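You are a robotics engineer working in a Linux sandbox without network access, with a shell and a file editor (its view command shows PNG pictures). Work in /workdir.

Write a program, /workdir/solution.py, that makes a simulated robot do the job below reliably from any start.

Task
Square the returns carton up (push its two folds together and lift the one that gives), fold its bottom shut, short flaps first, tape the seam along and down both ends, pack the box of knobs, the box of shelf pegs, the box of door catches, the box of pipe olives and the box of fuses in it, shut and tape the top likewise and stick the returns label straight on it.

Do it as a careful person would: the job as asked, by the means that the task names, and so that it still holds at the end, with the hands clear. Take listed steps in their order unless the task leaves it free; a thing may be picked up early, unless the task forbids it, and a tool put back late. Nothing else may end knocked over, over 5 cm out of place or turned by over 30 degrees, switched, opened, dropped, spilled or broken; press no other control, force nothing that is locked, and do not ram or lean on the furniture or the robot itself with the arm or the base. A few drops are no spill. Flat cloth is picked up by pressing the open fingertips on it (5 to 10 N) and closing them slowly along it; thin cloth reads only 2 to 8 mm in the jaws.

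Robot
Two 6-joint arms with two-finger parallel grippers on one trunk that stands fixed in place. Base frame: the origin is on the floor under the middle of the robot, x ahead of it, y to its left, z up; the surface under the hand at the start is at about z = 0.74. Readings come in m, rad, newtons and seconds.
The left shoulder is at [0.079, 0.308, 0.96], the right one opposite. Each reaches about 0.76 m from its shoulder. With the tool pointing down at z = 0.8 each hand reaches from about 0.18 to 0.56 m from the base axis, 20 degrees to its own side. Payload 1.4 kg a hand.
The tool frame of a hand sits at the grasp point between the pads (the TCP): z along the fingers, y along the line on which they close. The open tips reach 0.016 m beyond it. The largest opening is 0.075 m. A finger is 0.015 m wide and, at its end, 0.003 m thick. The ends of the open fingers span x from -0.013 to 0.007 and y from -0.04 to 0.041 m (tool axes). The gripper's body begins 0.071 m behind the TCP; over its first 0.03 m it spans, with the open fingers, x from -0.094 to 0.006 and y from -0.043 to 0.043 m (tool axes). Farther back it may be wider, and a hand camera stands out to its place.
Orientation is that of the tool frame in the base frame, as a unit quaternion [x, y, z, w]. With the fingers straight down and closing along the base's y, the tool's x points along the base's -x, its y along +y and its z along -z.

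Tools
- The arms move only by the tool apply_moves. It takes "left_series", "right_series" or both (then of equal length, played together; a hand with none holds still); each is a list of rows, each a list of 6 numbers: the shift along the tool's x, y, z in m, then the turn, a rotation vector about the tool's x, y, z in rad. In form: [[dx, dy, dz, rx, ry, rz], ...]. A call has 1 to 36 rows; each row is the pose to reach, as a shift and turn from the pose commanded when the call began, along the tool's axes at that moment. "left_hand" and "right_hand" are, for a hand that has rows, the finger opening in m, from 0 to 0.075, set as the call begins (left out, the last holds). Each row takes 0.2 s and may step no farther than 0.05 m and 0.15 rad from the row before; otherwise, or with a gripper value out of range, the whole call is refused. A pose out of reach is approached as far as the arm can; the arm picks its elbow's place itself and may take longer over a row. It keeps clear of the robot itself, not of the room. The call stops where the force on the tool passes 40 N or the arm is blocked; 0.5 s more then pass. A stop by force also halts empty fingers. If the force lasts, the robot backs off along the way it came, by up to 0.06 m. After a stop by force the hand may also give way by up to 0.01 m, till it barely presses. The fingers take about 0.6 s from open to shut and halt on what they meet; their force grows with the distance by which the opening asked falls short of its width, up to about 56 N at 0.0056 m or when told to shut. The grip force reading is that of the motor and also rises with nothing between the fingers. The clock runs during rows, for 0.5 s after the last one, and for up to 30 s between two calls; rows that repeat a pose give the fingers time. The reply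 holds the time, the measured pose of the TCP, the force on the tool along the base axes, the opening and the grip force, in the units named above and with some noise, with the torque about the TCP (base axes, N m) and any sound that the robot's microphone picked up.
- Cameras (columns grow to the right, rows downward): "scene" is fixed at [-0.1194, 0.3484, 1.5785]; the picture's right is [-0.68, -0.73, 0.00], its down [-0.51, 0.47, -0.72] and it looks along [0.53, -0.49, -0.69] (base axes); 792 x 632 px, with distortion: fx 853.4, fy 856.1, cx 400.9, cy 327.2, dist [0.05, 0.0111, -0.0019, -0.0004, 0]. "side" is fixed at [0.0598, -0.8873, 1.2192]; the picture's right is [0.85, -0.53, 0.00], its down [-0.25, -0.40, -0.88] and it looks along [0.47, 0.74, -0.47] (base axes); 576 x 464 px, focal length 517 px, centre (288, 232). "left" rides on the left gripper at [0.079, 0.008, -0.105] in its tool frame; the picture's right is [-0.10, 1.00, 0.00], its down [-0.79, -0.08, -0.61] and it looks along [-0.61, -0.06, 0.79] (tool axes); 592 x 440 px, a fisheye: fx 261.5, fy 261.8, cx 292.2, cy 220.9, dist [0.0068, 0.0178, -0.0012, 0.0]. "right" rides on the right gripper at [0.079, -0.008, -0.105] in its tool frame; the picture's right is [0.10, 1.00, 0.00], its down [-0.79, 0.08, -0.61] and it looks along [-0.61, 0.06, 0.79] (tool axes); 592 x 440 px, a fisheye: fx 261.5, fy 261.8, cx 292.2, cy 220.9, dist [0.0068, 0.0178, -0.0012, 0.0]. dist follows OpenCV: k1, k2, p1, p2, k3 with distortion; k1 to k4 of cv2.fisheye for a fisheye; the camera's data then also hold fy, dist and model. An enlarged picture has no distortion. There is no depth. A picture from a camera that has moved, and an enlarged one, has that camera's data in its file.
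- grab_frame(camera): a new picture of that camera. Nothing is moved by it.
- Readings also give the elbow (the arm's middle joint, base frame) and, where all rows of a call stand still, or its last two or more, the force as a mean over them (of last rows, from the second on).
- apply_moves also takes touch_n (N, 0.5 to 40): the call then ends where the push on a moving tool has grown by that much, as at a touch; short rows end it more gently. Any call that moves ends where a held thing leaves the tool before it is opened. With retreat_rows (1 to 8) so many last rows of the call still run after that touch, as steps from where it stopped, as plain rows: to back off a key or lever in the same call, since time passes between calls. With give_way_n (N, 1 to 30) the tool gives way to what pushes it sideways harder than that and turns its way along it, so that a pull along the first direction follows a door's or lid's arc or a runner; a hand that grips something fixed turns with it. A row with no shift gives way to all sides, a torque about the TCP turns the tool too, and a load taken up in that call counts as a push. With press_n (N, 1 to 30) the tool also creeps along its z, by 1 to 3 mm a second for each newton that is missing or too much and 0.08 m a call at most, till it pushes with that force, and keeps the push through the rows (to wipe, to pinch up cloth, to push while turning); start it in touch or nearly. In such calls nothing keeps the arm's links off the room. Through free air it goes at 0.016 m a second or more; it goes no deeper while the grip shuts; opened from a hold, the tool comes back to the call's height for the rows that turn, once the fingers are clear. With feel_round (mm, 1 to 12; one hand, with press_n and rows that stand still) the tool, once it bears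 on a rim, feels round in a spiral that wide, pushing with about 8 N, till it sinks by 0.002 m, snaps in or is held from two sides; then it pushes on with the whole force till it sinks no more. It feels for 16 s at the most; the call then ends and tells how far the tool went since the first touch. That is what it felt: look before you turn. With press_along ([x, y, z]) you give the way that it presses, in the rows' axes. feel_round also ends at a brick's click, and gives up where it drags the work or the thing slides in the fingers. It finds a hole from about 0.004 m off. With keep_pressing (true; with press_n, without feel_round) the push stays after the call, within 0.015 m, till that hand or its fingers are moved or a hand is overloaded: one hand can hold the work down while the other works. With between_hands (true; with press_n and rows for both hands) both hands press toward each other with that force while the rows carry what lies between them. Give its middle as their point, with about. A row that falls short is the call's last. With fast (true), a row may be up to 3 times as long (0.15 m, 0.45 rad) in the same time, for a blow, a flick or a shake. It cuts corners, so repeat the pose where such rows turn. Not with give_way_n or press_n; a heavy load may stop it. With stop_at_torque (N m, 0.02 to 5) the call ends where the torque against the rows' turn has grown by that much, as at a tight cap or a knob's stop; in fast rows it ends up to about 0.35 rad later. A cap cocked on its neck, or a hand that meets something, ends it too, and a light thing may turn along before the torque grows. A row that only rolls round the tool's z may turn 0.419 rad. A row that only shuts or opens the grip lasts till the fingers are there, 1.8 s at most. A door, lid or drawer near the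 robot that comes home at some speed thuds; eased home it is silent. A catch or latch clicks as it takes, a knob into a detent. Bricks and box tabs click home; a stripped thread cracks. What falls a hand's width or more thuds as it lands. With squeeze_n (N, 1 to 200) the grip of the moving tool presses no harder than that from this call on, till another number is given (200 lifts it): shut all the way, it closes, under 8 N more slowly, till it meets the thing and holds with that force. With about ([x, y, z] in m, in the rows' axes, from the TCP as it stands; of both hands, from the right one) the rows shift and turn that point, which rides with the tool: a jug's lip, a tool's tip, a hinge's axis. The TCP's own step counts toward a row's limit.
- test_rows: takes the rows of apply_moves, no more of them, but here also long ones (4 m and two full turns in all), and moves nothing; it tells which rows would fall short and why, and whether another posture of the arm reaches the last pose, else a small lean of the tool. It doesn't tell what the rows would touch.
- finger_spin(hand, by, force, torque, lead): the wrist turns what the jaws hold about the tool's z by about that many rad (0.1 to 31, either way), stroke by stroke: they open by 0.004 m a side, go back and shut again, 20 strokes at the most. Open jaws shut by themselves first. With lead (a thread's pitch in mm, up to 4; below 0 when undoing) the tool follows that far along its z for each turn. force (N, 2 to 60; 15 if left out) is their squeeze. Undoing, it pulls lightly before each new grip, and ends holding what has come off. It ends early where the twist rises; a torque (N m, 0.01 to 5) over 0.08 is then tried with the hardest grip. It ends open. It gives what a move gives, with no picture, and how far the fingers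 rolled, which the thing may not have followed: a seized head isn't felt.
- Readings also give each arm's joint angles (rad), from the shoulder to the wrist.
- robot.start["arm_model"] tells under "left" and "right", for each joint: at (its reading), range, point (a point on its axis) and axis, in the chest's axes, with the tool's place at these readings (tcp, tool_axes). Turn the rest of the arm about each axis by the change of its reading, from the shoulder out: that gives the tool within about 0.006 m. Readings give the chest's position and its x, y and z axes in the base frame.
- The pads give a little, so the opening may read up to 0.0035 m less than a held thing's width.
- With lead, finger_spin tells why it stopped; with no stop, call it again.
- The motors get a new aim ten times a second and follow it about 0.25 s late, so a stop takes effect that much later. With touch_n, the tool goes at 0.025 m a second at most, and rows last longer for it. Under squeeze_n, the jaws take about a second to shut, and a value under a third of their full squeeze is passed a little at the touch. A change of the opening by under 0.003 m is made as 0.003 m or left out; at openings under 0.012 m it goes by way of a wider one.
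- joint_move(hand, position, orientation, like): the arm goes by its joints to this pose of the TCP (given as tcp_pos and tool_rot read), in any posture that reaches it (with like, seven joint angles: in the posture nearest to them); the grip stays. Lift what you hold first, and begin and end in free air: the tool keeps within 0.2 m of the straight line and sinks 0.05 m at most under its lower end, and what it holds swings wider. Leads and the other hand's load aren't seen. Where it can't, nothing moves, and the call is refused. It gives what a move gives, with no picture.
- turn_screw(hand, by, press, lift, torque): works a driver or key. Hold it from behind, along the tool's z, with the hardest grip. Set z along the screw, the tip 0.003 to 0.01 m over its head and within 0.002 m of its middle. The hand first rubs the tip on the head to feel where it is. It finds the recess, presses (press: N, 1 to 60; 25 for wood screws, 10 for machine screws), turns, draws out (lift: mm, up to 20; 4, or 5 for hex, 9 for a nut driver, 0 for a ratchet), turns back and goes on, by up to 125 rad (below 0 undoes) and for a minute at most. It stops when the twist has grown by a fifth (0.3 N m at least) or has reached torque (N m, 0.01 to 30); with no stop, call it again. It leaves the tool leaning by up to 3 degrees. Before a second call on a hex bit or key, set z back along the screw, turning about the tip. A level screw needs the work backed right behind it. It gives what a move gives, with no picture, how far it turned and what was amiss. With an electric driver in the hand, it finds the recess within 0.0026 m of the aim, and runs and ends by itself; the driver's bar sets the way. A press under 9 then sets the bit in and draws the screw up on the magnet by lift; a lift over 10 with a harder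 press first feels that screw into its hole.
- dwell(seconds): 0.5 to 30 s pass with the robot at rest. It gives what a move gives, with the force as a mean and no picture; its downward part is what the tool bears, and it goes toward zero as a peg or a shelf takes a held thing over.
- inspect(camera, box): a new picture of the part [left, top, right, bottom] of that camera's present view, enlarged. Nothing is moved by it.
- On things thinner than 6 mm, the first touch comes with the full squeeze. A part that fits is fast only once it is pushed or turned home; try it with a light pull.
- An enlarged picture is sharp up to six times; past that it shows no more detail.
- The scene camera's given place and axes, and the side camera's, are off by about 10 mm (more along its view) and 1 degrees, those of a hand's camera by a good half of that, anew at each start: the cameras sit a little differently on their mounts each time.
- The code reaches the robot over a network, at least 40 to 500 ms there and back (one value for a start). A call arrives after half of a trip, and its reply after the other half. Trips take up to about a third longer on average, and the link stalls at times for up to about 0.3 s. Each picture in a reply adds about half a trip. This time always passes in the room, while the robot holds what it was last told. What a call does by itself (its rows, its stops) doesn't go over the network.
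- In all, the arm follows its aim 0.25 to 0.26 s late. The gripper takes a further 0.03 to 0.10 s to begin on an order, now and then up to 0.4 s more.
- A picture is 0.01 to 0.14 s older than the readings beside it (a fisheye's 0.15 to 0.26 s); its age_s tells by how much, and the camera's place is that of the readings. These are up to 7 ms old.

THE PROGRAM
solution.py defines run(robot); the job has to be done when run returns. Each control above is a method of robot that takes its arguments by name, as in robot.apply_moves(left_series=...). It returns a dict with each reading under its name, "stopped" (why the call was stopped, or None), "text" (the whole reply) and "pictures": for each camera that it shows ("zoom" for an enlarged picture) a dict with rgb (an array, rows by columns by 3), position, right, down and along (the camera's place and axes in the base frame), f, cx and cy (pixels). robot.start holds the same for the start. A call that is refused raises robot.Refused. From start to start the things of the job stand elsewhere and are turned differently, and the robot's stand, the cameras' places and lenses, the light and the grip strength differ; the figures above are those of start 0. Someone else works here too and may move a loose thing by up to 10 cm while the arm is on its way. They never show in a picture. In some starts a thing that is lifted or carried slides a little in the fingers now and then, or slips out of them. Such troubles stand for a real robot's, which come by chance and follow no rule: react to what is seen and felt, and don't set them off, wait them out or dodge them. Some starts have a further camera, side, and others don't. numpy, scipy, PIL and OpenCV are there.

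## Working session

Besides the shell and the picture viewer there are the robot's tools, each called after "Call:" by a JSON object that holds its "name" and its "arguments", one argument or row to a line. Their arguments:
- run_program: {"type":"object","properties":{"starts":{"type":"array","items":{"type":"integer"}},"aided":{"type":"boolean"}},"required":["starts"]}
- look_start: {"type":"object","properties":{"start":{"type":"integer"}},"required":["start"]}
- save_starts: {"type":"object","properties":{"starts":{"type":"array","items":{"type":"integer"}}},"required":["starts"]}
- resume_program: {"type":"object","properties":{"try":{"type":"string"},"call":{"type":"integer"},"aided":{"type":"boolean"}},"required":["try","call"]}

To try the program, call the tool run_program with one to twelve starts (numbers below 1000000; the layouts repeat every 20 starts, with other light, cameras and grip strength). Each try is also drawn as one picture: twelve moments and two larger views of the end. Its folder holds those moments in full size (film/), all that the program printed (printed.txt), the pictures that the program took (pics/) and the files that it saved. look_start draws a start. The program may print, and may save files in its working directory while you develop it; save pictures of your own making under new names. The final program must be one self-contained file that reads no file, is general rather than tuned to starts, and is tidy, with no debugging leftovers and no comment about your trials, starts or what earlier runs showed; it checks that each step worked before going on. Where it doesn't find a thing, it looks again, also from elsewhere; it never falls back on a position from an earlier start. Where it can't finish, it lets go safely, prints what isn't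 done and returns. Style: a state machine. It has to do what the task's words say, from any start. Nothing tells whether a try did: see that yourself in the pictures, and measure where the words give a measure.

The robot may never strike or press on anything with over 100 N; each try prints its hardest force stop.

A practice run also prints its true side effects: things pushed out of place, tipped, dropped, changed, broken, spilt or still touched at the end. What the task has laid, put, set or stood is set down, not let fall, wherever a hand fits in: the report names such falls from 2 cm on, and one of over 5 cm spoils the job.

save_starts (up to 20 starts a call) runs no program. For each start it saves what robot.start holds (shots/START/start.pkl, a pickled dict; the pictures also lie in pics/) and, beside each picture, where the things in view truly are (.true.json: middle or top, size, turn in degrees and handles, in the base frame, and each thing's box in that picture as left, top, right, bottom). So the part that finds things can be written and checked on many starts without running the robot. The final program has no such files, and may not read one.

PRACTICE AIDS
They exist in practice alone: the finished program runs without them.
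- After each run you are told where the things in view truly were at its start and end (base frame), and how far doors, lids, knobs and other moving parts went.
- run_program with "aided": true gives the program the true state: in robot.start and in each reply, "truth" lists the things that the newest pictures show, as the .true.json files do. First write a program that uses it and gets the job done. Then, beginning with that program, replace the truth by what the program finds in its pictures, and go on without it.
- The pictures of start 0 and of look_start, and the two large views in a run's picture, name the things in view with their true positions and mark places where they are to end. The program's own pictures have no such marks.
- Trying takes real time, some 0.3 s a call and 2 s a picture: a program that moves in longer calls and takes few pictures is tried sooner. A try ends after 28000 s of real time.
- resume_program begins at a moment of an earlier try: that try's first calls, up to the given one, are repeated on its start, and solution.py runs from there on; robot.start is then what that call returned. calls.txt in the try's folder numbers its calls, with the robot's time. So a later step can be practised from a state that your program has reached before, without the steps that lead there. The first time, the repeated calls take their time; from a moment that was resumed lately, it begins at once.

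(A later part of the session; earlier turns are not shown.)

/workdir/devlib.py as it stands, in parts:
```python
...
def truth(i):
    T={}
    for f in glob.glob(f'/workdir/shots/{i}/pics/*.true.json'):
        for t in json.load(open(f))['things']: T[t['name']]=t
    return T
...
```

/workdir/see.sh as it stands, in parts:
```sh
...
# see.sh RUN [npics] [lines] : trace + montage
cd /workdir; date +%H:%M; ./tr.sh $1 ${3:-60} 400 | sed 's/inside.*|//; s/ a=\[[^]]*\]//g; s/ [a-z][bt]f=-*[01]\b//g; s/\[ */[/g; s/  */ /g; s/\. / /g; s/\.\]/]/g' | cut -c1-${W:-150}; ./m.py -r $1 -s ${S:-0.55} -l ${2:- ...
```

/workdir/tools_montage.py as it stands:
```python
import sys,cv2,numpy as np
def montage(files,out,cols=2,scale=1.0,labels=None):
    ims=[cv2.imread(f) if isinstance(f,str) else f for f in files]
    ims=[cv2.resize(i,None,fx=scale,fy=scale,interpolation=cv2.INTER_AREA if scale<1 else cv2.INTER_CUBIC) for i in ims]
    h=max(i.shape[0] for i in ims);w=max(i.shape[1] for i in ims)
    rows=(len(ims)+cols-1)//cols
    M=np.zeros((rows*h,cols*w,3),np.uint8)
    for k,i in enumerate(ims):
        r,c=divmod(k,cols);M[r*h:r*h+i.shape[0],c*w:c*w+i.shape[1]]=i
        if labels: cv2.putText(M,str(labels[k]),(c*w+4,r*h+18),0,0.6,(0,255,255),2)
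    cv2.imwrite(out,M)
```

```bash
cd /workdir && cat old/dev.py; cat tmp/v0.py; cat devlib.py | head -60; cat mock.py; cat runs/045/*/calls.txt 2>/dev/null | head -5; ls runs/045 runs/045/* | head -40
```

```text
np.set_printoptions(suppress=True, linewidth=200)
def tell(A, label=''):
    T=A.truth; c=T.get('returns carton',{})
    s=f"== {label} [{A.calls()}] carton {c.get('centre')} yaw {c.get('yaw')} tilt {c.get('tilt')} inside {T.get('returns carton inside',{}).get('top')} |"
    for n,t in T.items():
        if 'now' in t: s+=' '+''.join(w[0] for w in n.split()[2:]).replace('f','f')+f"={t['now']:.0f}"
    note(s)
def snap(A,label='',cam='scene'):
    p=A.picture(cam); tell(A,label); return p
def zoom_at(A,cam,P,size,label=''):
    c=A.robot.start['pictures'].get(cam) or A.picture(cam)
    d=np.asarray(P)-c['position'];z=d@c['along'];u=c['cx']+c['f']*(d@c['right'])/z;v=c['cy']+c['f']*(d@c['down'])/z;r=c['f']*size/z/2
    h,w=c['rgb'].shape[:2]
    p=A.picture(cam,[max(0,u-r*w/h),max(0,v-r),min(w,u+r*w/h),min(h,v+r)]); tell(A,label); return p
def records(run):
    import glob
    out=[]
    with open(sorted(glob.glob(f'/workdir/runs/{run}*/log.pkl'),key=len)[0],'rb') as f:
        while True:
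            try: out.append(pickle.load(f))
            except EOFError: return out
def resume(robot,run,call,off=0):
    A=Arms(robot); r=[x for x in records(run) if x['n']-off<=call][-1]; A.aim=r['aim']; A.base=call
    if robot.__class__.__name__=='Mock': robot.T=dict(A.aim); A.now=dict(A.aim)
    if 'scene' not in robot.start['pictures']:
        import glob
        robot.start['pictures']=pickle.load(open('/workdir/shots/%d/start.pkl'%(int(glob.glob(f'/workdir/runs/{run}*')[0].split('start')[-1].split('_')[0])%20),'rb'))['pictures']
    return A
def tip(p,R): return pose(p-R@TIP,R)
def variant():
    import os
    try: return int(os.getcwd().split('start')[-1].split('_')[0])//20
    except ValueError: return 0
BOXES=['box of knobs','box of shelf pegs','box of door catches','box of pipe olives','box of fuses']
def true_room(A,T):
    for n in BOXES:
        if n in T: A.room.things[n]=[block(pose(T[n]['centre'],rot(Z,rad(T[n]['yaw']))),*T[n]['size'])]
    if 'returns label' in T:
        t=T['returns label'];A.room.things['feeder']=[block(pose(vec(*t['centre'][:2],0.778),rot(Z,rad(t['yaw'])))@pose((0,0.012,0)),0.12,0.15,0.076)]
def start5(A):
    import pickle,json,glob
    T={}
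    for f in glob.glob('/workdir/shots/5/pics/*.true.json'):
        for t in json.load(open(f))['things']: T[t['name']]=t
    true_room(A,T)
    A.room.things['card']=[block(pose((0.8,-0.3,0.9)),0.24,0.5,0.32)]
    G0=pose(R=rot(Z,rad(10))); G0[:3,3]=vec(0.36,-0.649,0.769)-at(G0,(-0.235,0.0335,0))
    A.room.things['gun']=[block(G0@pose((-0.14,0.05,0)),0.31,0.125,0.058)]
    return G0
def best(cands,score):
    s=[score(c) for c in cands];i=int(np.argmax(s));return cands[i],s[i]
def true_carton(A,end=1):
    T=A.truth;c=T['returns carton'];w=T.get('returns carton left wall') or T.get('returns carton right wall')
    a=rad(w['now']) if w else rad(180-T['returns carton back wall']['now']);R=rot(Z,rad(c['yaw']))
    C=Carton(pose(vec(*c['centre'])+R@heading(a)*0.085,R),a);return C
import sys;sys.path.insert(0,'/workdir')
import devlib as D, pickle, glob, time
exec(''.join(open(f).read() for f in sorted(glob.glob('/workdir/src/[a-y]_*.py'))))
np.set_printoptions(suppress=True,linewidth=200,precision=3)
def recs(f):
    out=[];f=open(f,'rb')
    while True:
        try: out.append(pickle.load(f))
        except EOFError: return out
def flat(t):
    R=rot(Z,rad(t['yaw']))@rot(X,rad(90));a=rad(2)
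    return Carton(pose(vec(*t['centre'][:2],0.7436)+R@heading(a)*0.085,R),a)
def draw(v,things,T=None,im=None):
    im=v.rgb.copy() if im is None else im;T0=v.T
    if T is not None: v.T=T
    for C in things:
        O=Outline(v,C,spacing=5);m=O.met()
        for p,k in zip(O.uv,m): cv2.circle(im,tuple((p*16).astype(int)),14,(0,255,0) if k>0.3 else (255,0,255),-1,cv2.LINE_AA,4)
    v.T=T0
    return im
def sheet(ims,cols,f='a',w=None):
    h=max(i.shape[0] for i in ims);ww=max(i.shape[1] for i in ims)
    ims=[np.pad(i,((0,h-i.shape[0]),(0,ww-i.shape[1]),(0,0))) for i in ims];ims+=[0*ims[0]]*(-len(ims)%cols)
    im=np.vstack([np.hstack(ims[i:i+cols]) for i in range(0,len(ims),cols)])
    s=min(1,(w or 1600)/im.shape[1],1150/im.shape[0])
    cv2.imwrite(f'/workdir/tmp/{f}.png',cv2.resize(im,None,fx=s,fy=s,interpolation=cv2.INTER_AREA)[:,:,::-1])
def start_views(s):
    out={}
    for cam,p in s['pictures'].items():
        v=View(p,cam);B=[]
        for h in HANDS:
            m,r=Arm(h,s).balls();b=np.column_stack([m,r]);B.append(np.delete(b,CAMERA,0) if h==cam else b)
        v.screen=np.vstack(B);out[cam]=v
    return out
import numpy as np, cv2, pickle, json, glob, os
from tools_montage import montage
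def load_pic(path):
    c=json.load(open(path[:-4]+'.json')); c={k:(np.array(v) if isinstance(v,list) else v) for k,v in c.items()}
    c['rgb']=cv2.imread(path)[:,:,::-1].copy(); return c
def start(i): return pickle.load(open(f'/workdir/shots/{i}/start.pkl','rb'))
def truth(i):
    T={}
    for f in glob.glob(f'/workdir/shots/{i}/pics/*.true.json'):
        for t in json.load(open(f))['things']: T[t['name']]=t
    return T
def project(c,P):
    P=np.asarray(P,float); d=P-c['position']
    x=d@c['right'];y=d@c['down'];z=d@c['along']
    m=c.get('model');k=c.get('dist')
    if m=='fisheye':
        r=np.hypot(x,y)+1e-12;t=np.arctan2(r,z);t2=t*t
        td=t*(1+t2*(k[0]+t2*(k[1]+t2*(k[2]+t2*k[3]))));a=x/r*td;b=y/r*td
    else:
        z=np.maximum(z,1e-3);a=x/z;b=y/z
        if m=='radial':
            r2=a*a+b*b;s=1+r2*(k[0]+r2*(k[1]+r2*k[4]))
            a,b=a*s+2*k[2]*a*b+k[3]*(r2+2*a*a),b*s+k[2]*(r2+2*b*b)+2*k[3]*a*b
    return np.stack([c['cx']+c['f']*a,c['cy']+c.get('fy',c['f'])*b],-1)
def ortho(c,z,x0,x1,y0,y1,res=0.001):
    xs=np.arange(x1,x0,-res);ys=np.arange(y1,y0,-res)
    X,Y=np.meshgrid(xs,ys,indexing='ij')
    uv=project(c,np.stack([X,Y,np.full_like(X,z)],-1)).astype(np.float32)
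    return cv2.remap(c['rgb'],uv[...,0],uv[...,1],cv2.INTER_CUBIC)
def grid(im,x1,y1,res,step=0.1):
    im=im.copy();h,w=im.shape[:2]
    for k in range(-200,200):
        v=k*step;r=int(round((x1-v)/res));cc=int(round((y1-v)/res))
        if 0<=r<h: im[r,::3]=(0,255,255);cv2.putText(im,f'{v:.2f}',(0,r),0,0.35,(0,255,255))
        if 0<=cc<w: im[::3,cc]=(0,255,255);cv2.putText(im,f'{v:.2f}',(cc,10),0,0.35,(0,255,255))
    return im
"""Kinematic stand-in for dry runs: python3 mock.py START [run call]"""
import sys,copy,importlib.util,numpy as np
from devlib import *
spec=importlib.util.spec_from_file_location('sol','/workdir/solution.py');S=importlib.util.module_from_spec(spec);spec.loader.exec_module(S)
class Refused(Exception): pass
class Mock:
    Refused=Refused
    def __init__(s,i):
        s.start=start(i);s.start['truth']=list(truth(i).values());s._n=0;s.t=0
        s.T={h:S.pose(s.start[h+'_tcp_pos'],S.Rotation.from_quat(s.start[h+'_tool_rot']).as_matrix()) for h in S.HANDS}
        s.w={h:0.075 for h in S.HANDS};s.log=[];s.worst=9
    def reply(s,**k):
        r={'stopped':None,'text':'','time_s':s.t,'pictures':{},'truth':s.start['truth']}
        for h in S.HANDS:
            q=S.inverse(h,s.T[h])[0];g=S.SIDE[h]
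            r.update({h+'_tcp_pos':s.T[h][:3,3].tolist(),h+'_tool_rot':S.Rotation.from_matrix(s.T[h][:3,:3]).as_quat().tolist(),h+'_force':[0,0,0],h+'_ft_torque':[0,0,0],h+'_gripper_width':s.w[h],h+'_gripper_force':0,h+'_joint angles':[g*q[0],q[1],0,q[2],q[3],g*q[4]+np.pi/2,g*q[5]]})
        r.update(k);return r
    def apply_moves(s,**k):
        s._n+=1;T0=dict(s.T);n=max(len(k.get(h+'_series',[])) for h in S.HANDS);assert 0<n<=36
        for h in S.HANDS:
            if h+'_hand' in k: s.w[h]=k[h+'_hand'];assert 0<=s.w[h]<=0.075
        bad={}
        for i in range(n):
            for h in S.HANDS:
                if h+'_series' not in k: continue
                r=k[h+'_series'][i];T=T0[h]@S.pose(r[:3],S.rot(np.array(r[3:])))
                d,a=S.gap(T,s.T[h]);f=3 if k.get('fast') else 1;assert d<=0.05*f and a<=0.15*f,(d,a)
                q,m=S.inverse(h,T)
                if m<0.03 and (h not in bad or m<bad[h][0]): bad[h]=(round(m,2),i,q.round(2))
                s.T[h]=T
            s.log.append((s._n,dict(s.T),dict(s.w)))
        if bad: print('!!!!!! REACH call',s._n,bad)
        s.t+=0.2*n+0.7
        return s.reply()
    def joint_move(s,hand,position,orientation,like=None):
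        s._n+=1;s.t+=1;s.T[hand]=S.pose(position,S.Rotation.from_quat(orientation).as_matrix());return s.reply()
    def dwell(s,seconds): s._n+=1;s.t+=seconds;return s.reply()
    def grab_frame(s,camera): s._n+=1;return s.reply(pictures={camera:s.start['pictures'][camera]})
    def inspect(s,camera,box): s._n+=1;return s.reply(pictures={'zoom':s.start['pictures'][camera]})
if __name__=='__main__':
    import os;os.makedirs('/workdir/tmp/mock',exist_ok=True);os.chdir('/workdir/tmp/mock');os.system('rm -f trace.txt log.pkl')
    m=Mock(int(sys.argv[1]));S.run(m);print('sim time',m.t,'calls',m._n)ls: cannot access 'runs/045': No such file or directory
ls: cannot access 'runs/045/*': No such file or directory
```

```bash
cd /workdir && ls runs | tail -8; ls runs/045*start5/ ; head -8 runs/045*start5/calls.txt; cat tmp/lay.py; python3 tmp/lay.py; ls tmp | head -80; python3 - <<'E'
import devlib as D, json
T=D.truth(5)
for k,v in T.items(): print(k, {a:b for a,b in v.items() if a not in('name','box')})
E
```

```text
041_start5
042_start5
043_start5
044_start5
045_start2
045_start25
045_start47
045_start5
cal.pkl
calls.txt
film
film.png
log.pkl
pics
printed.txt
solution.py
trace.txt
1 2.7 s apply_moves
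2 5.8 s apply_moves
3 6.0 s grab_frame
4 6.4 s inspect
5 6.7 s inspect
6 7.1 s inspect
7 7.5 s inspect
8 7.8 s inspect
import sys; sys.path.insert(0,'/workdir')
from devlib import *
col={'box of knobs':(160,60,200),'box of shelf pegs':(0,200,0),'box of door catches':(255,140,0),'box of pipe olives':(0,120,255),'box of fuses':(255,255,0),'returns label':(255,255,255)}
ims=[];res=0.0031
def px(p): return (int((0.38-p[1])/res),int((0.85-p[0])/res))
for i in range(20):
    s=start(i);T=truth(i)
    im=ortho(s['pictures']['scene'],0.74,0.1,0.85,-0.83,0.38,res)
    im=(im*0.75).astype(np.uint8)
    def rect(c,yaw,a0,a1,b,k):
        u=np.array([np.cos(np.radians(yaw)),np.sin(np.radians(yaw))]);v=np.array([-u[1],u[0]]);c=np.array(c[:2])
        cv2.polylines(im,[np.array([px(c+u*a+v*bb) for a,bb in((a0,-b),(a1,-b),(a1,b),(a0,b))])],True,k,1,cv2.LINE_AA)
    for n,k in col.items():
        if n in T: t=T[n];rect(t['centre'],t['yaw'],-t['size'][0]/2,t['size'][0]/2,t['size'][1]/2,k)
    c=T['returns carton'];rect(c['centre'],c['yaw'],-0.12,0.29,0.1375,(255,0,0))
    im=grid(im,0.85,0.38,res,0.2);cv2.putText(im,str(i),(350,235),0,0.7,(255,255,0),2);ims.append(im)
cv2.imwrite('/workdir/tmp/a.png',np.vstack([np.hstack(ims[r*4:r*4+4]) for r in range(5)])[:,:,::-1])
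a.png
b.png
c.png
c1.py
c2.py
c3.py
c4.py
cal_fits.pkl
coll.py
f1.py
g.py
lay.py
mock
o.py
s1.py
t1.py
tones.pkl
v0.py
v1.py
v2.py
v3.py
w.py
returns carton {'centre': [0.425, -0.195, 0.742], 'size': [0.24, 0.101, 0.004], 'yaw': -90.0, 'tilt': 0, 'foot_top_z': [0.74, 0.743]}
box of knobs {'centre': [0.269, 0.078, 0.758], 'size': [0.085, 0.045, 0.036], 'yaw': -95.0, 'tilt': 0, 'foot_top_z': [0.74, 0.776]}
returns carton inside {'top': [0.38, -0.195, 0.828], 'size': [0.228, 0.158], 'yaw': -90.0}
box of shelf pegs {'centre': [0.381, 0.075, 0.755], 'size': [0.07, 0.045, 0.03], 'yaw': -163.0, 'tilt': 0, 'foot_top_z': [0.74, 0.77]}
box of door catches {'centre': [0.388, 0.18, 0.757], 'size': [0.09, 0.04, 0.034], 'yaw': 10.0, 'tilt': 0, 'foot_top_z': [0.74, 0.774]}
box of pipe olives {'centre': [0.635, -0.014, 0.756], 'size': [0.06, 0.042, 0.032], 'yaw': 130.0, 'tilt': 0, 'foot_top_z': [0.74, 0.772]}
box of fuses {'centre': [0.55, -0.007, 0.754], 'size': [0.065, 0.04, 0.028], 'yaw': 2.0, 'tilt': 0, 'foot_top_z': [0.74, 0.768]}
returns label {'centre': [0.53, 0.105, 0.815], 'size': [0.076, 0.114, 0.0], 'yaw': -90.0, 'tilt': 0, 'foot_top_z': [0.814, 0.816]}
returns carton left bottom flap {'centre': [0.335, -0.16, 0.749], 'handles': [[0.3, -0.187, 0.75]], 'moves': 'turns', 'axis': [0.0, -1.0, 0.03], 'pivot': [0.378, -0.16, 0.749], 'now': 0.0, 'shut_open': [90.0, 0.0]}
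returns carton front bottom flap {'centre': [0.331, -0.195, 0.742], 'handles': [[0.296, -0.156, 0.742]], 'moves': 'turns', 'axis': [0.0, 1.0, 0.0], 'pivot': [0.374, -0.195, 0.742], 'now': 0.0, 'shut_open': [90.0, 0.0]}
returns carton left wall {'centre': [0.425, -0.16, 0.749], 'moves': 'turns', 'axis': [-1.0, 0.0, 0.0], 'pivot': [0.425, -0.245, 0.75], 'now': 2.0, 'shut_open': [90.0, 0.0]}
returns carton back bottom flap {'centre': [0.331, -0.365, 0.752], 'handles': [[0.296, -0.404, 0.752]], 'moves': 'turns', 'axis': [0.0, -1.0, 0.0], 'pivot': [0.374, -0.365, 0.752], 'now': 0.0, 'shut_open': [90.0, 0.0]}
returns carton right bottom flap {'centre': [0.335, -0.4, 0.745], 'handles': [[0.3, -0.373, 0.744]], 'moves': 'turns', 'axis': [0.0, 1.0, -0.03], 'pivot': [0.378, -0.4, 0.745], 'now': -0.0, 'shut_open': [90.0, 0.0]}
returns carton back wall {'centre': [0.425, -0.365, 0.752], 'moves': 'turns', 'axis': [-1.0, 0.0, 0.0], 'pivot': [0.425, -0.485, 0.75], 'now': 178.0, 'shut_open': [90.0, 0.0]}
returns carton left top flap {'centre': [0.515, -0.16, 0.749], 'handles': [[0.55, -0.16, 0.749]], 'moves': 'turns', 'axis': [0.0, 1.0, -0.03], 'pivot': [0.472, -0.16, 0.749], 'now': 0.0, 'shut_open': [90.0, 0.0]}
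returns carton front top flap {'centre': [0.519, -0.195, 0.742], 'handles': [[0.554, -0.195, 0.742]], 'moves': 'turns', 'axis': [0.0, -1.0, 0.0], 'pivot': [0.476, -0.195, 0.742], 'now': 0.0, 'shut_open': [90.0, 0.0]}
```

View /workdir/tmp/a.png

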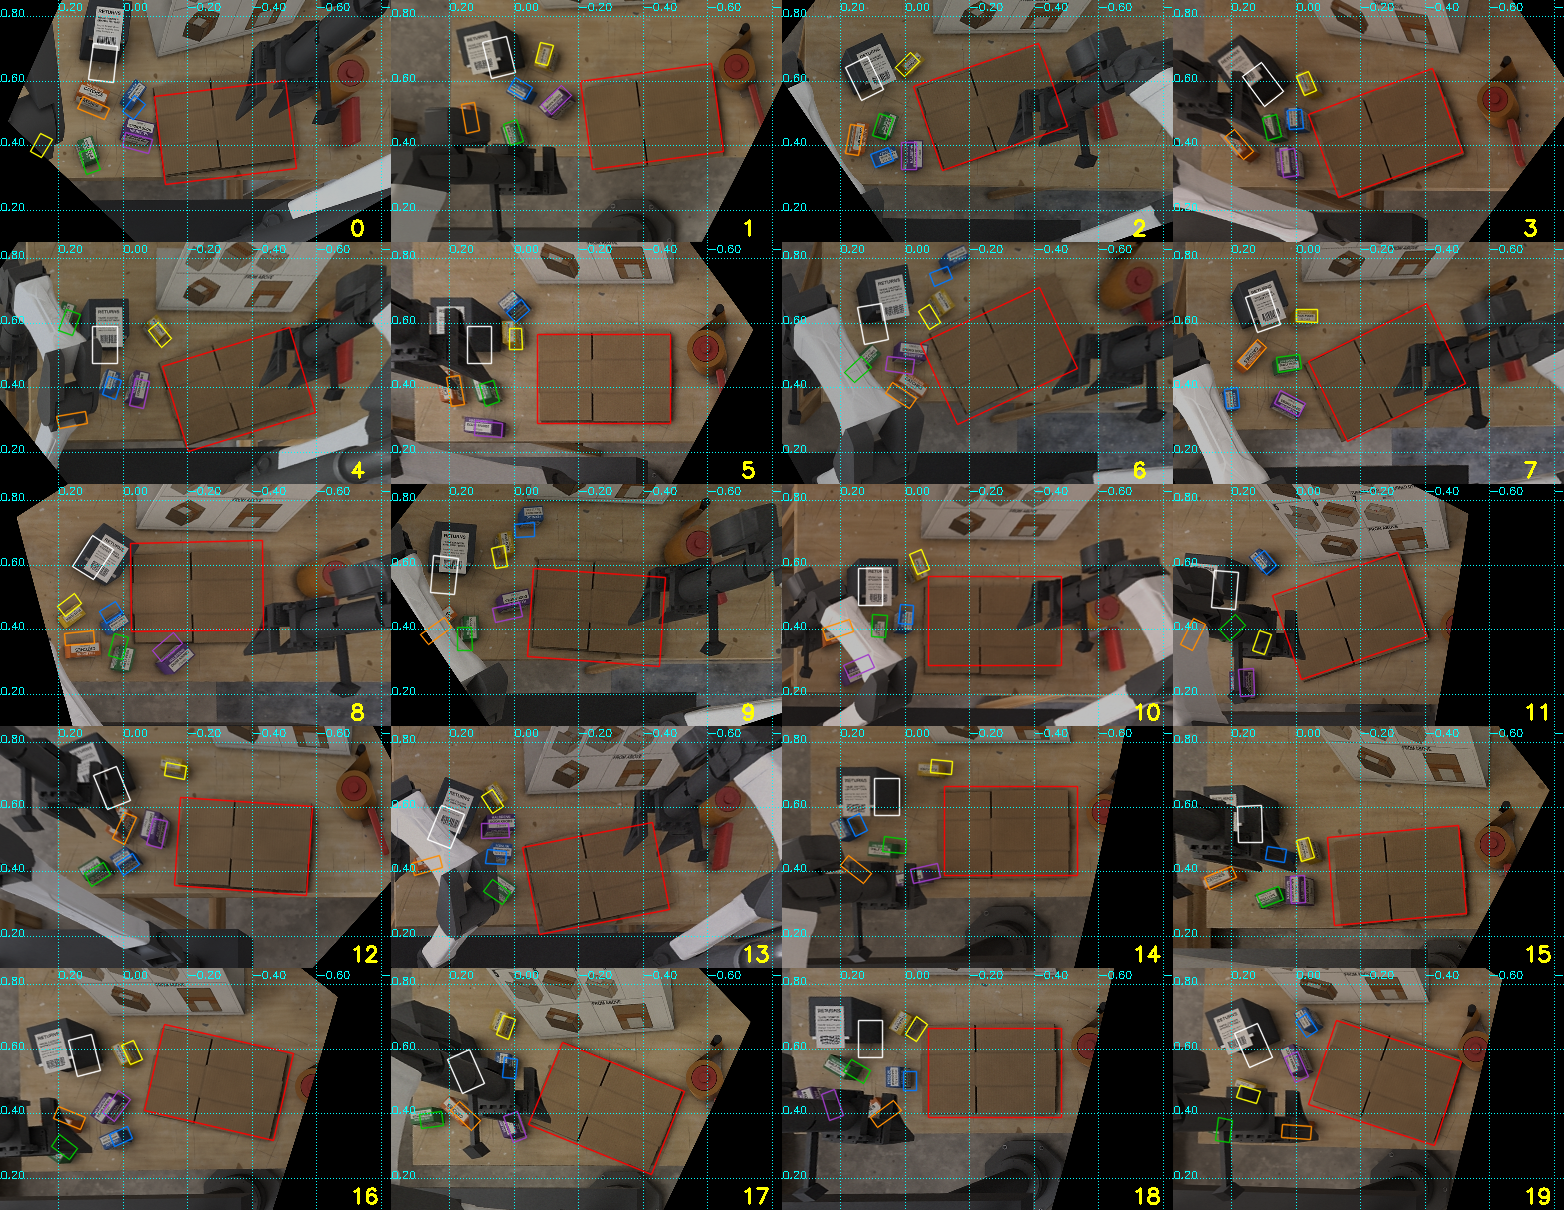

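```bash
cd /workdir && df -h . | tail -1; du -sh runs; ls runs/044_start5/pics | head -8; tail -3 runs/044_start5/calls.txt; head -3 runs/044_start5/trace.txt | cut -c1-200; grep -h "heard" runs/03[6-9]*/trace.txt | cut -c1-250 | head -8; grep -n "def calls" -A3 old/b_motion.py; grep -n "_n\b" old/*.py | head
```

```text
/dev/vda        252G  2.3G   79G   3% /
678M	runs
256_zoom.json
256_zoom.png
260_zoom.json
260_zoom.png
262_zoom.json
262_zoom.png
264_zoom.json
264_zoom.png
225 410.6 s apply_moves
226 410.9 s inspect
227 411.3 s grab_frame
    [206] t=385.0 l p=[ 0.41  -0.12   1.009] e=[ 1.  4. -2.] a=[0.2 0.3 0.8] F=[-2.  2.  1.] w=0.4
    [207] t=386.1 l p=[ 0.41  -0.124  1.012] e=[ 1.  5. -2.] a=[-0.2  0.4  0.8] F=[-0.  1.  0.] w=0.4
== press [-40.  10.  30.] 0.01325467074800567
    [161] t=314.2 r p=[ 0.464 -0.254  1.127] e=[-6. 14. 16.] a=[ 3.8 -0.4  1.9] F=[-1. -1.  4.] w=21.8 | heard: snap, rip
    [163] t=316.4 r p=[ 0.458 -0.245  1.129] e=[ 6.  1. 22.] a=[ 1.  -4.   0.2] F=[ 2. -2.  5.] w=21.8 | heard: rip
    [165] t=320.7 r p=[ 0.412 -0.192  1.133] e=[13. -1. 32.] a=[ 1.3 -7.  -0.2] F=[ 0. -2.  5.] w=21.8 | heard: rip
    [170] t=329.5 r p=[ 0.325 -0.076  1.115] e=[ 1. -6.  2.] a=[-1.  -0.4 -0.9] F=[-0. -0.  1.] w=21.8 | heard: snap, rip
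    [165] t=326.8 r p=[0.234 0.046 1.033] e=[-11.  24.  -8.] a=[4.4 3.  5.3] F=[-2.  5. -1.] w=21.8 | heard: rip
    [176] t=340.5 r p=[ 0.333 -0.076  1.104] e=[ 11. -18.  44.] a=[-4.5 -9.1 -3.9] F=[-1. -1. 11.] w=22.2 | heard: snap, rip
    [179] t=343.9 r p=[0.28  0.    1.098] e=[ 15. -20.  45.] a=[-4.2 -8.2 -3.9] F=[ 1. -2. 11.] w=22.2 | heard: rip, rip
    [168] t=330.0 r p=[0.23 0.06 1.  ] e=[ -9.  27. -11.] a=[8.1 4.7 6.3] F=[-2.  2. -4.] w=21.8 | heard: rip
102:    def calls(self):  # DEV
103-        return getattr(self.robot, "_n", 1) - 1 + getattr(self, "base", 0)  # DEV
104-
105-    def loaded(self, hand, T, push=(0, 0, 0), point=(0, 0, 0), twist=(0, 0, 0)):
old/b_motion.py:86:            self.aim[hand] = self.now[hand] if self.stopped or short or "press_n" in options else T
old/b_motion.py:103:        return getattr(self.robot, "_n", 1) - 1 + getattr(self, "base", 0)  # DEV
```

```bash
cd /workdir && cat old/exp/e23.py old/exp/e25.py; sed 's/inside.*|//; s/ a=\[[^]]*\]//g; s/ [a-z][bt]f=-*[01]\b//g; s/\[ */[/g; s/  */ /g' runs/038_start5/trace.txt | cut -c1-170 | head -30
```

```text
def run(robot):
    A=resume(robot,'032',145); G0=start5(A)
    C=Carton(pose((0.401,-0.185,0.876),rot(Z,rad(-52))),rad(88));C=bent(bent(C,SHORT,90),LONG,90)
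    A.room.things['carton']=C.blocks()
    g=shifted(handle_grip(-0.19,rad(22)),-0.002*Z);RP=inv(g)[:3,3];d=-C.T[:3,0];gun_in_hand(A,g)
    def L(h=0,F=0): return A.loaded('left',hold_pose(C,-0.03,rad(35),0,h),-F*Z,TIP)
    def N(s,t,off=0): return gun_at_work(seam(C,s,off)[0],d,rad(t))@g
    def G(s,t,F=0,off=0): return A.loaded('right',N(s,t,off),-F*seam(C,s)[1],RP)
    def show(l,s,cam='side'):
        zoom_at(A,cam,seam(C,s)[0],0.3,l);note('roller',(at(inv(C.T)@A.now['right'],RP)*1000).round())
    H=plan_hold(A,C,[N(s,t) for s,t in((0.05,90),(0.1,70),(0.15,55),(0.2,45),(END-0.02,35),(END+0.055,30),(END+0.055,70))])
    A.move({'left':L(0,15)},grip={'left':0.03},hold=3);show('narrow',0)
    A.move({'right':[G(-0.005,110,4),shifted(G(0,108,1),0.025*Z),G(0.035,100,0,0.02),G(0.04,100,9)]},speed=0.04);show('over',0)
    A.move({'right':G(0.06,90,10)},speed=0.04)
    A.move({'left':[L(0,0),L(0.05)]},speed=0.1);show('left off',0.02)
    A.travel('left',shifted(H,0.035*Z),0,margin=0.012);A.move({'left':[H,A.loaded('left',H,-14*Z,TIP)]},speed=0.08);show('side hold',0.1)
    A.move({'right':[G(0.1,70,9),G(0.15,55,8)]},speed=0.05);show('mid',0.1)
    A.move({'right':[G(0.2,45,6),G(END-0.03,35,6)]},speed=0.05);show('end',0.2,'scene')
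    A.move({'right':[G(END-0.01,33,2,0.005),G(END,30,0,0.015),G(END+0.015,30,0,0.01),G(END+0.015,30,4),G(END+0.06,30,4)]},speed=0.04);show('down',END,'scene')
def run(robot):
    A=resume(robot,'035',160); G0=start5(A)
    C=Carton(pose((0.406,-0.182,0.876),rot(Z,rad(-52))),rad(88));C=bent(bent(C,SHORT,90),LONG,90)
    A.room.things['carton']=C.blocks()
    g=shifted(handle_grip(-0.19,rad(22)),-0.002*Z);RP=inv(g)[:3,3];d=-C.T[:3,0];gun_in_hand(A,g)
    def N(x,z,t,y=0): return gun_at_work(at(C.T,(x,y,z)),d,rad(t))@g
    def P(x,z,t,Fx=0,Fz=0,y=0): return A.loaded('right',N(x,z,t,y),d*Fx-Z*Fz,RP)
    def where(): p=at(inv(C.T)@A.now['right'],RP);note('roller',(p*1000).round());return p
    def show(l,x,cam='side',s=0.2):
        zoom_at(A,cam,at(C.T,(x,0,0.05)),s,l);where()
    A.move({'right':P(0.09,0.06,85,0,7)},speed=0.03);show('back',0.09)
    for x,t,y,F in((0.07,85,0,7),(0.05,80,0,7),(0.03,75,-0.006,7),(0.01,70,-0.012,7),(-0.01,65,-0.016,7),(-0.03,60,-0.016,5)):
        A.move({'right':P(x,0.06,t,1,F,y)},speed=0.03);where()
    show('mid',0.04,'scene',0.25)
    for x,t,y,F in((-0.05,55,0,4),(-0.07,45,0.005,3),(-0.09,35,0,2)):
        A.move({'right':P(x,0.06,t,1,F,y)},speed=0.03);where()
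    show('end',-0.04,'scene',0.3)
 [164] t=325.5 r p=[0.218 0.077 1.003] e=[-1. 5. -9.] F=[-0. 2. -3.] w=21.8
== before [165] carton [0.337, -0.235, 0.876] yaw -52.0 tilt 90 bbf=90 lbf=90 bw=92 lw=88 fbf=90 rbf=100 btf=4
roller [-164. 11. 12.]
 [166] t=327.3 r p=[0.232 0.06 0.999] e=[-5. 10. -13.] F=[-1. 3. -4.] w=21.8
roller [-142. 13. 8.]
 [167] t=328.3 r p=[0.23 0.06 0.997] e=[-4. 12. -15.] F=[-1. -0. -4.] w=21.8
roller [-142. 9. 8.]
 [168] t=330.0 r p=[0.23 0.06 1. ] e=[-9. 27. -11.] F=[-2. 2. -4.] w=21.8 | heard: rip
roller [-141. 9. 13.]
 [169] t=331.4 r p=[0.231 0.058 1.001] e=[-10. 26. -23.] F=[-3. 3. -7.] w=21.8 | heard: rip
roller [-135. 5. 19.]
== down [170] carton [0.344, -0.24, 0.876] yaw -50.0 tilt 90 bbf=90 lbf=90 bw=92 lw=88 fbf=90 rbf=100 btf=3
roller [-135. 5. 19.]
 [171] t=333.6 r p=[0.232 0.056 0.992] e=[-12. 28. -6.] F=[-4. 4. -3.] w=21.8 | heard: rip
roller [-135. 8. 7.]
== down [172] carton [0.344, -0.24, 0.876] yaw -50.0 tilt 90 bbf=90 lbf=90 bw=92 lw=88 fbf=90 rbf=100 btf=3
roller [-135. 8. 7.]
 [173] t=335.7 r p=[0.231 0.056 0.968] e=[-13. 28. -5.] F=[-5. 4. -1.] w=21.8 | heard: rip
roller [-136. 8. -18.]
== down [174] carton [0.344, -0.24, 0.876] yaw -50.0 tilt 90 bbf=90 lbf=90 bw=92 lw=88 fbf=90 rbf=100 btf=3
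roller [-136. 8. -18.]
 [175] t=337.9 r p=[0.244 0.042 0.988] e=[-12. 28. -12.] F=[-3. 5. -4.] w=21.8
roller [-137. 9. -23.]
 [176] t=339.9 r p=[0.26 0.024 1.01 ] e=[-13. 30. -11.] F=[-2. 5. -3.] w=21.8
roller [-140. 11. -23.]
 [177] t=341.5 r p=[0.271 0.009 1.022] e=[-14. 29. -12.] F=[-3. 4. -5.] w=21.8
roller [-141. 10. -23.]
 [178] t=343.1 r p=[0.282 -0.003 1.04 ] e=[-16. 31. -6.] F=[-4. 5. -2.] w=21.8
roller [-145. 18. -15.]
 [179] t=344.6 r p=[0.297 -0.016 1.057] e=[-14. 31. 2.] F=[-5. 5. 0.] w=21.8
```

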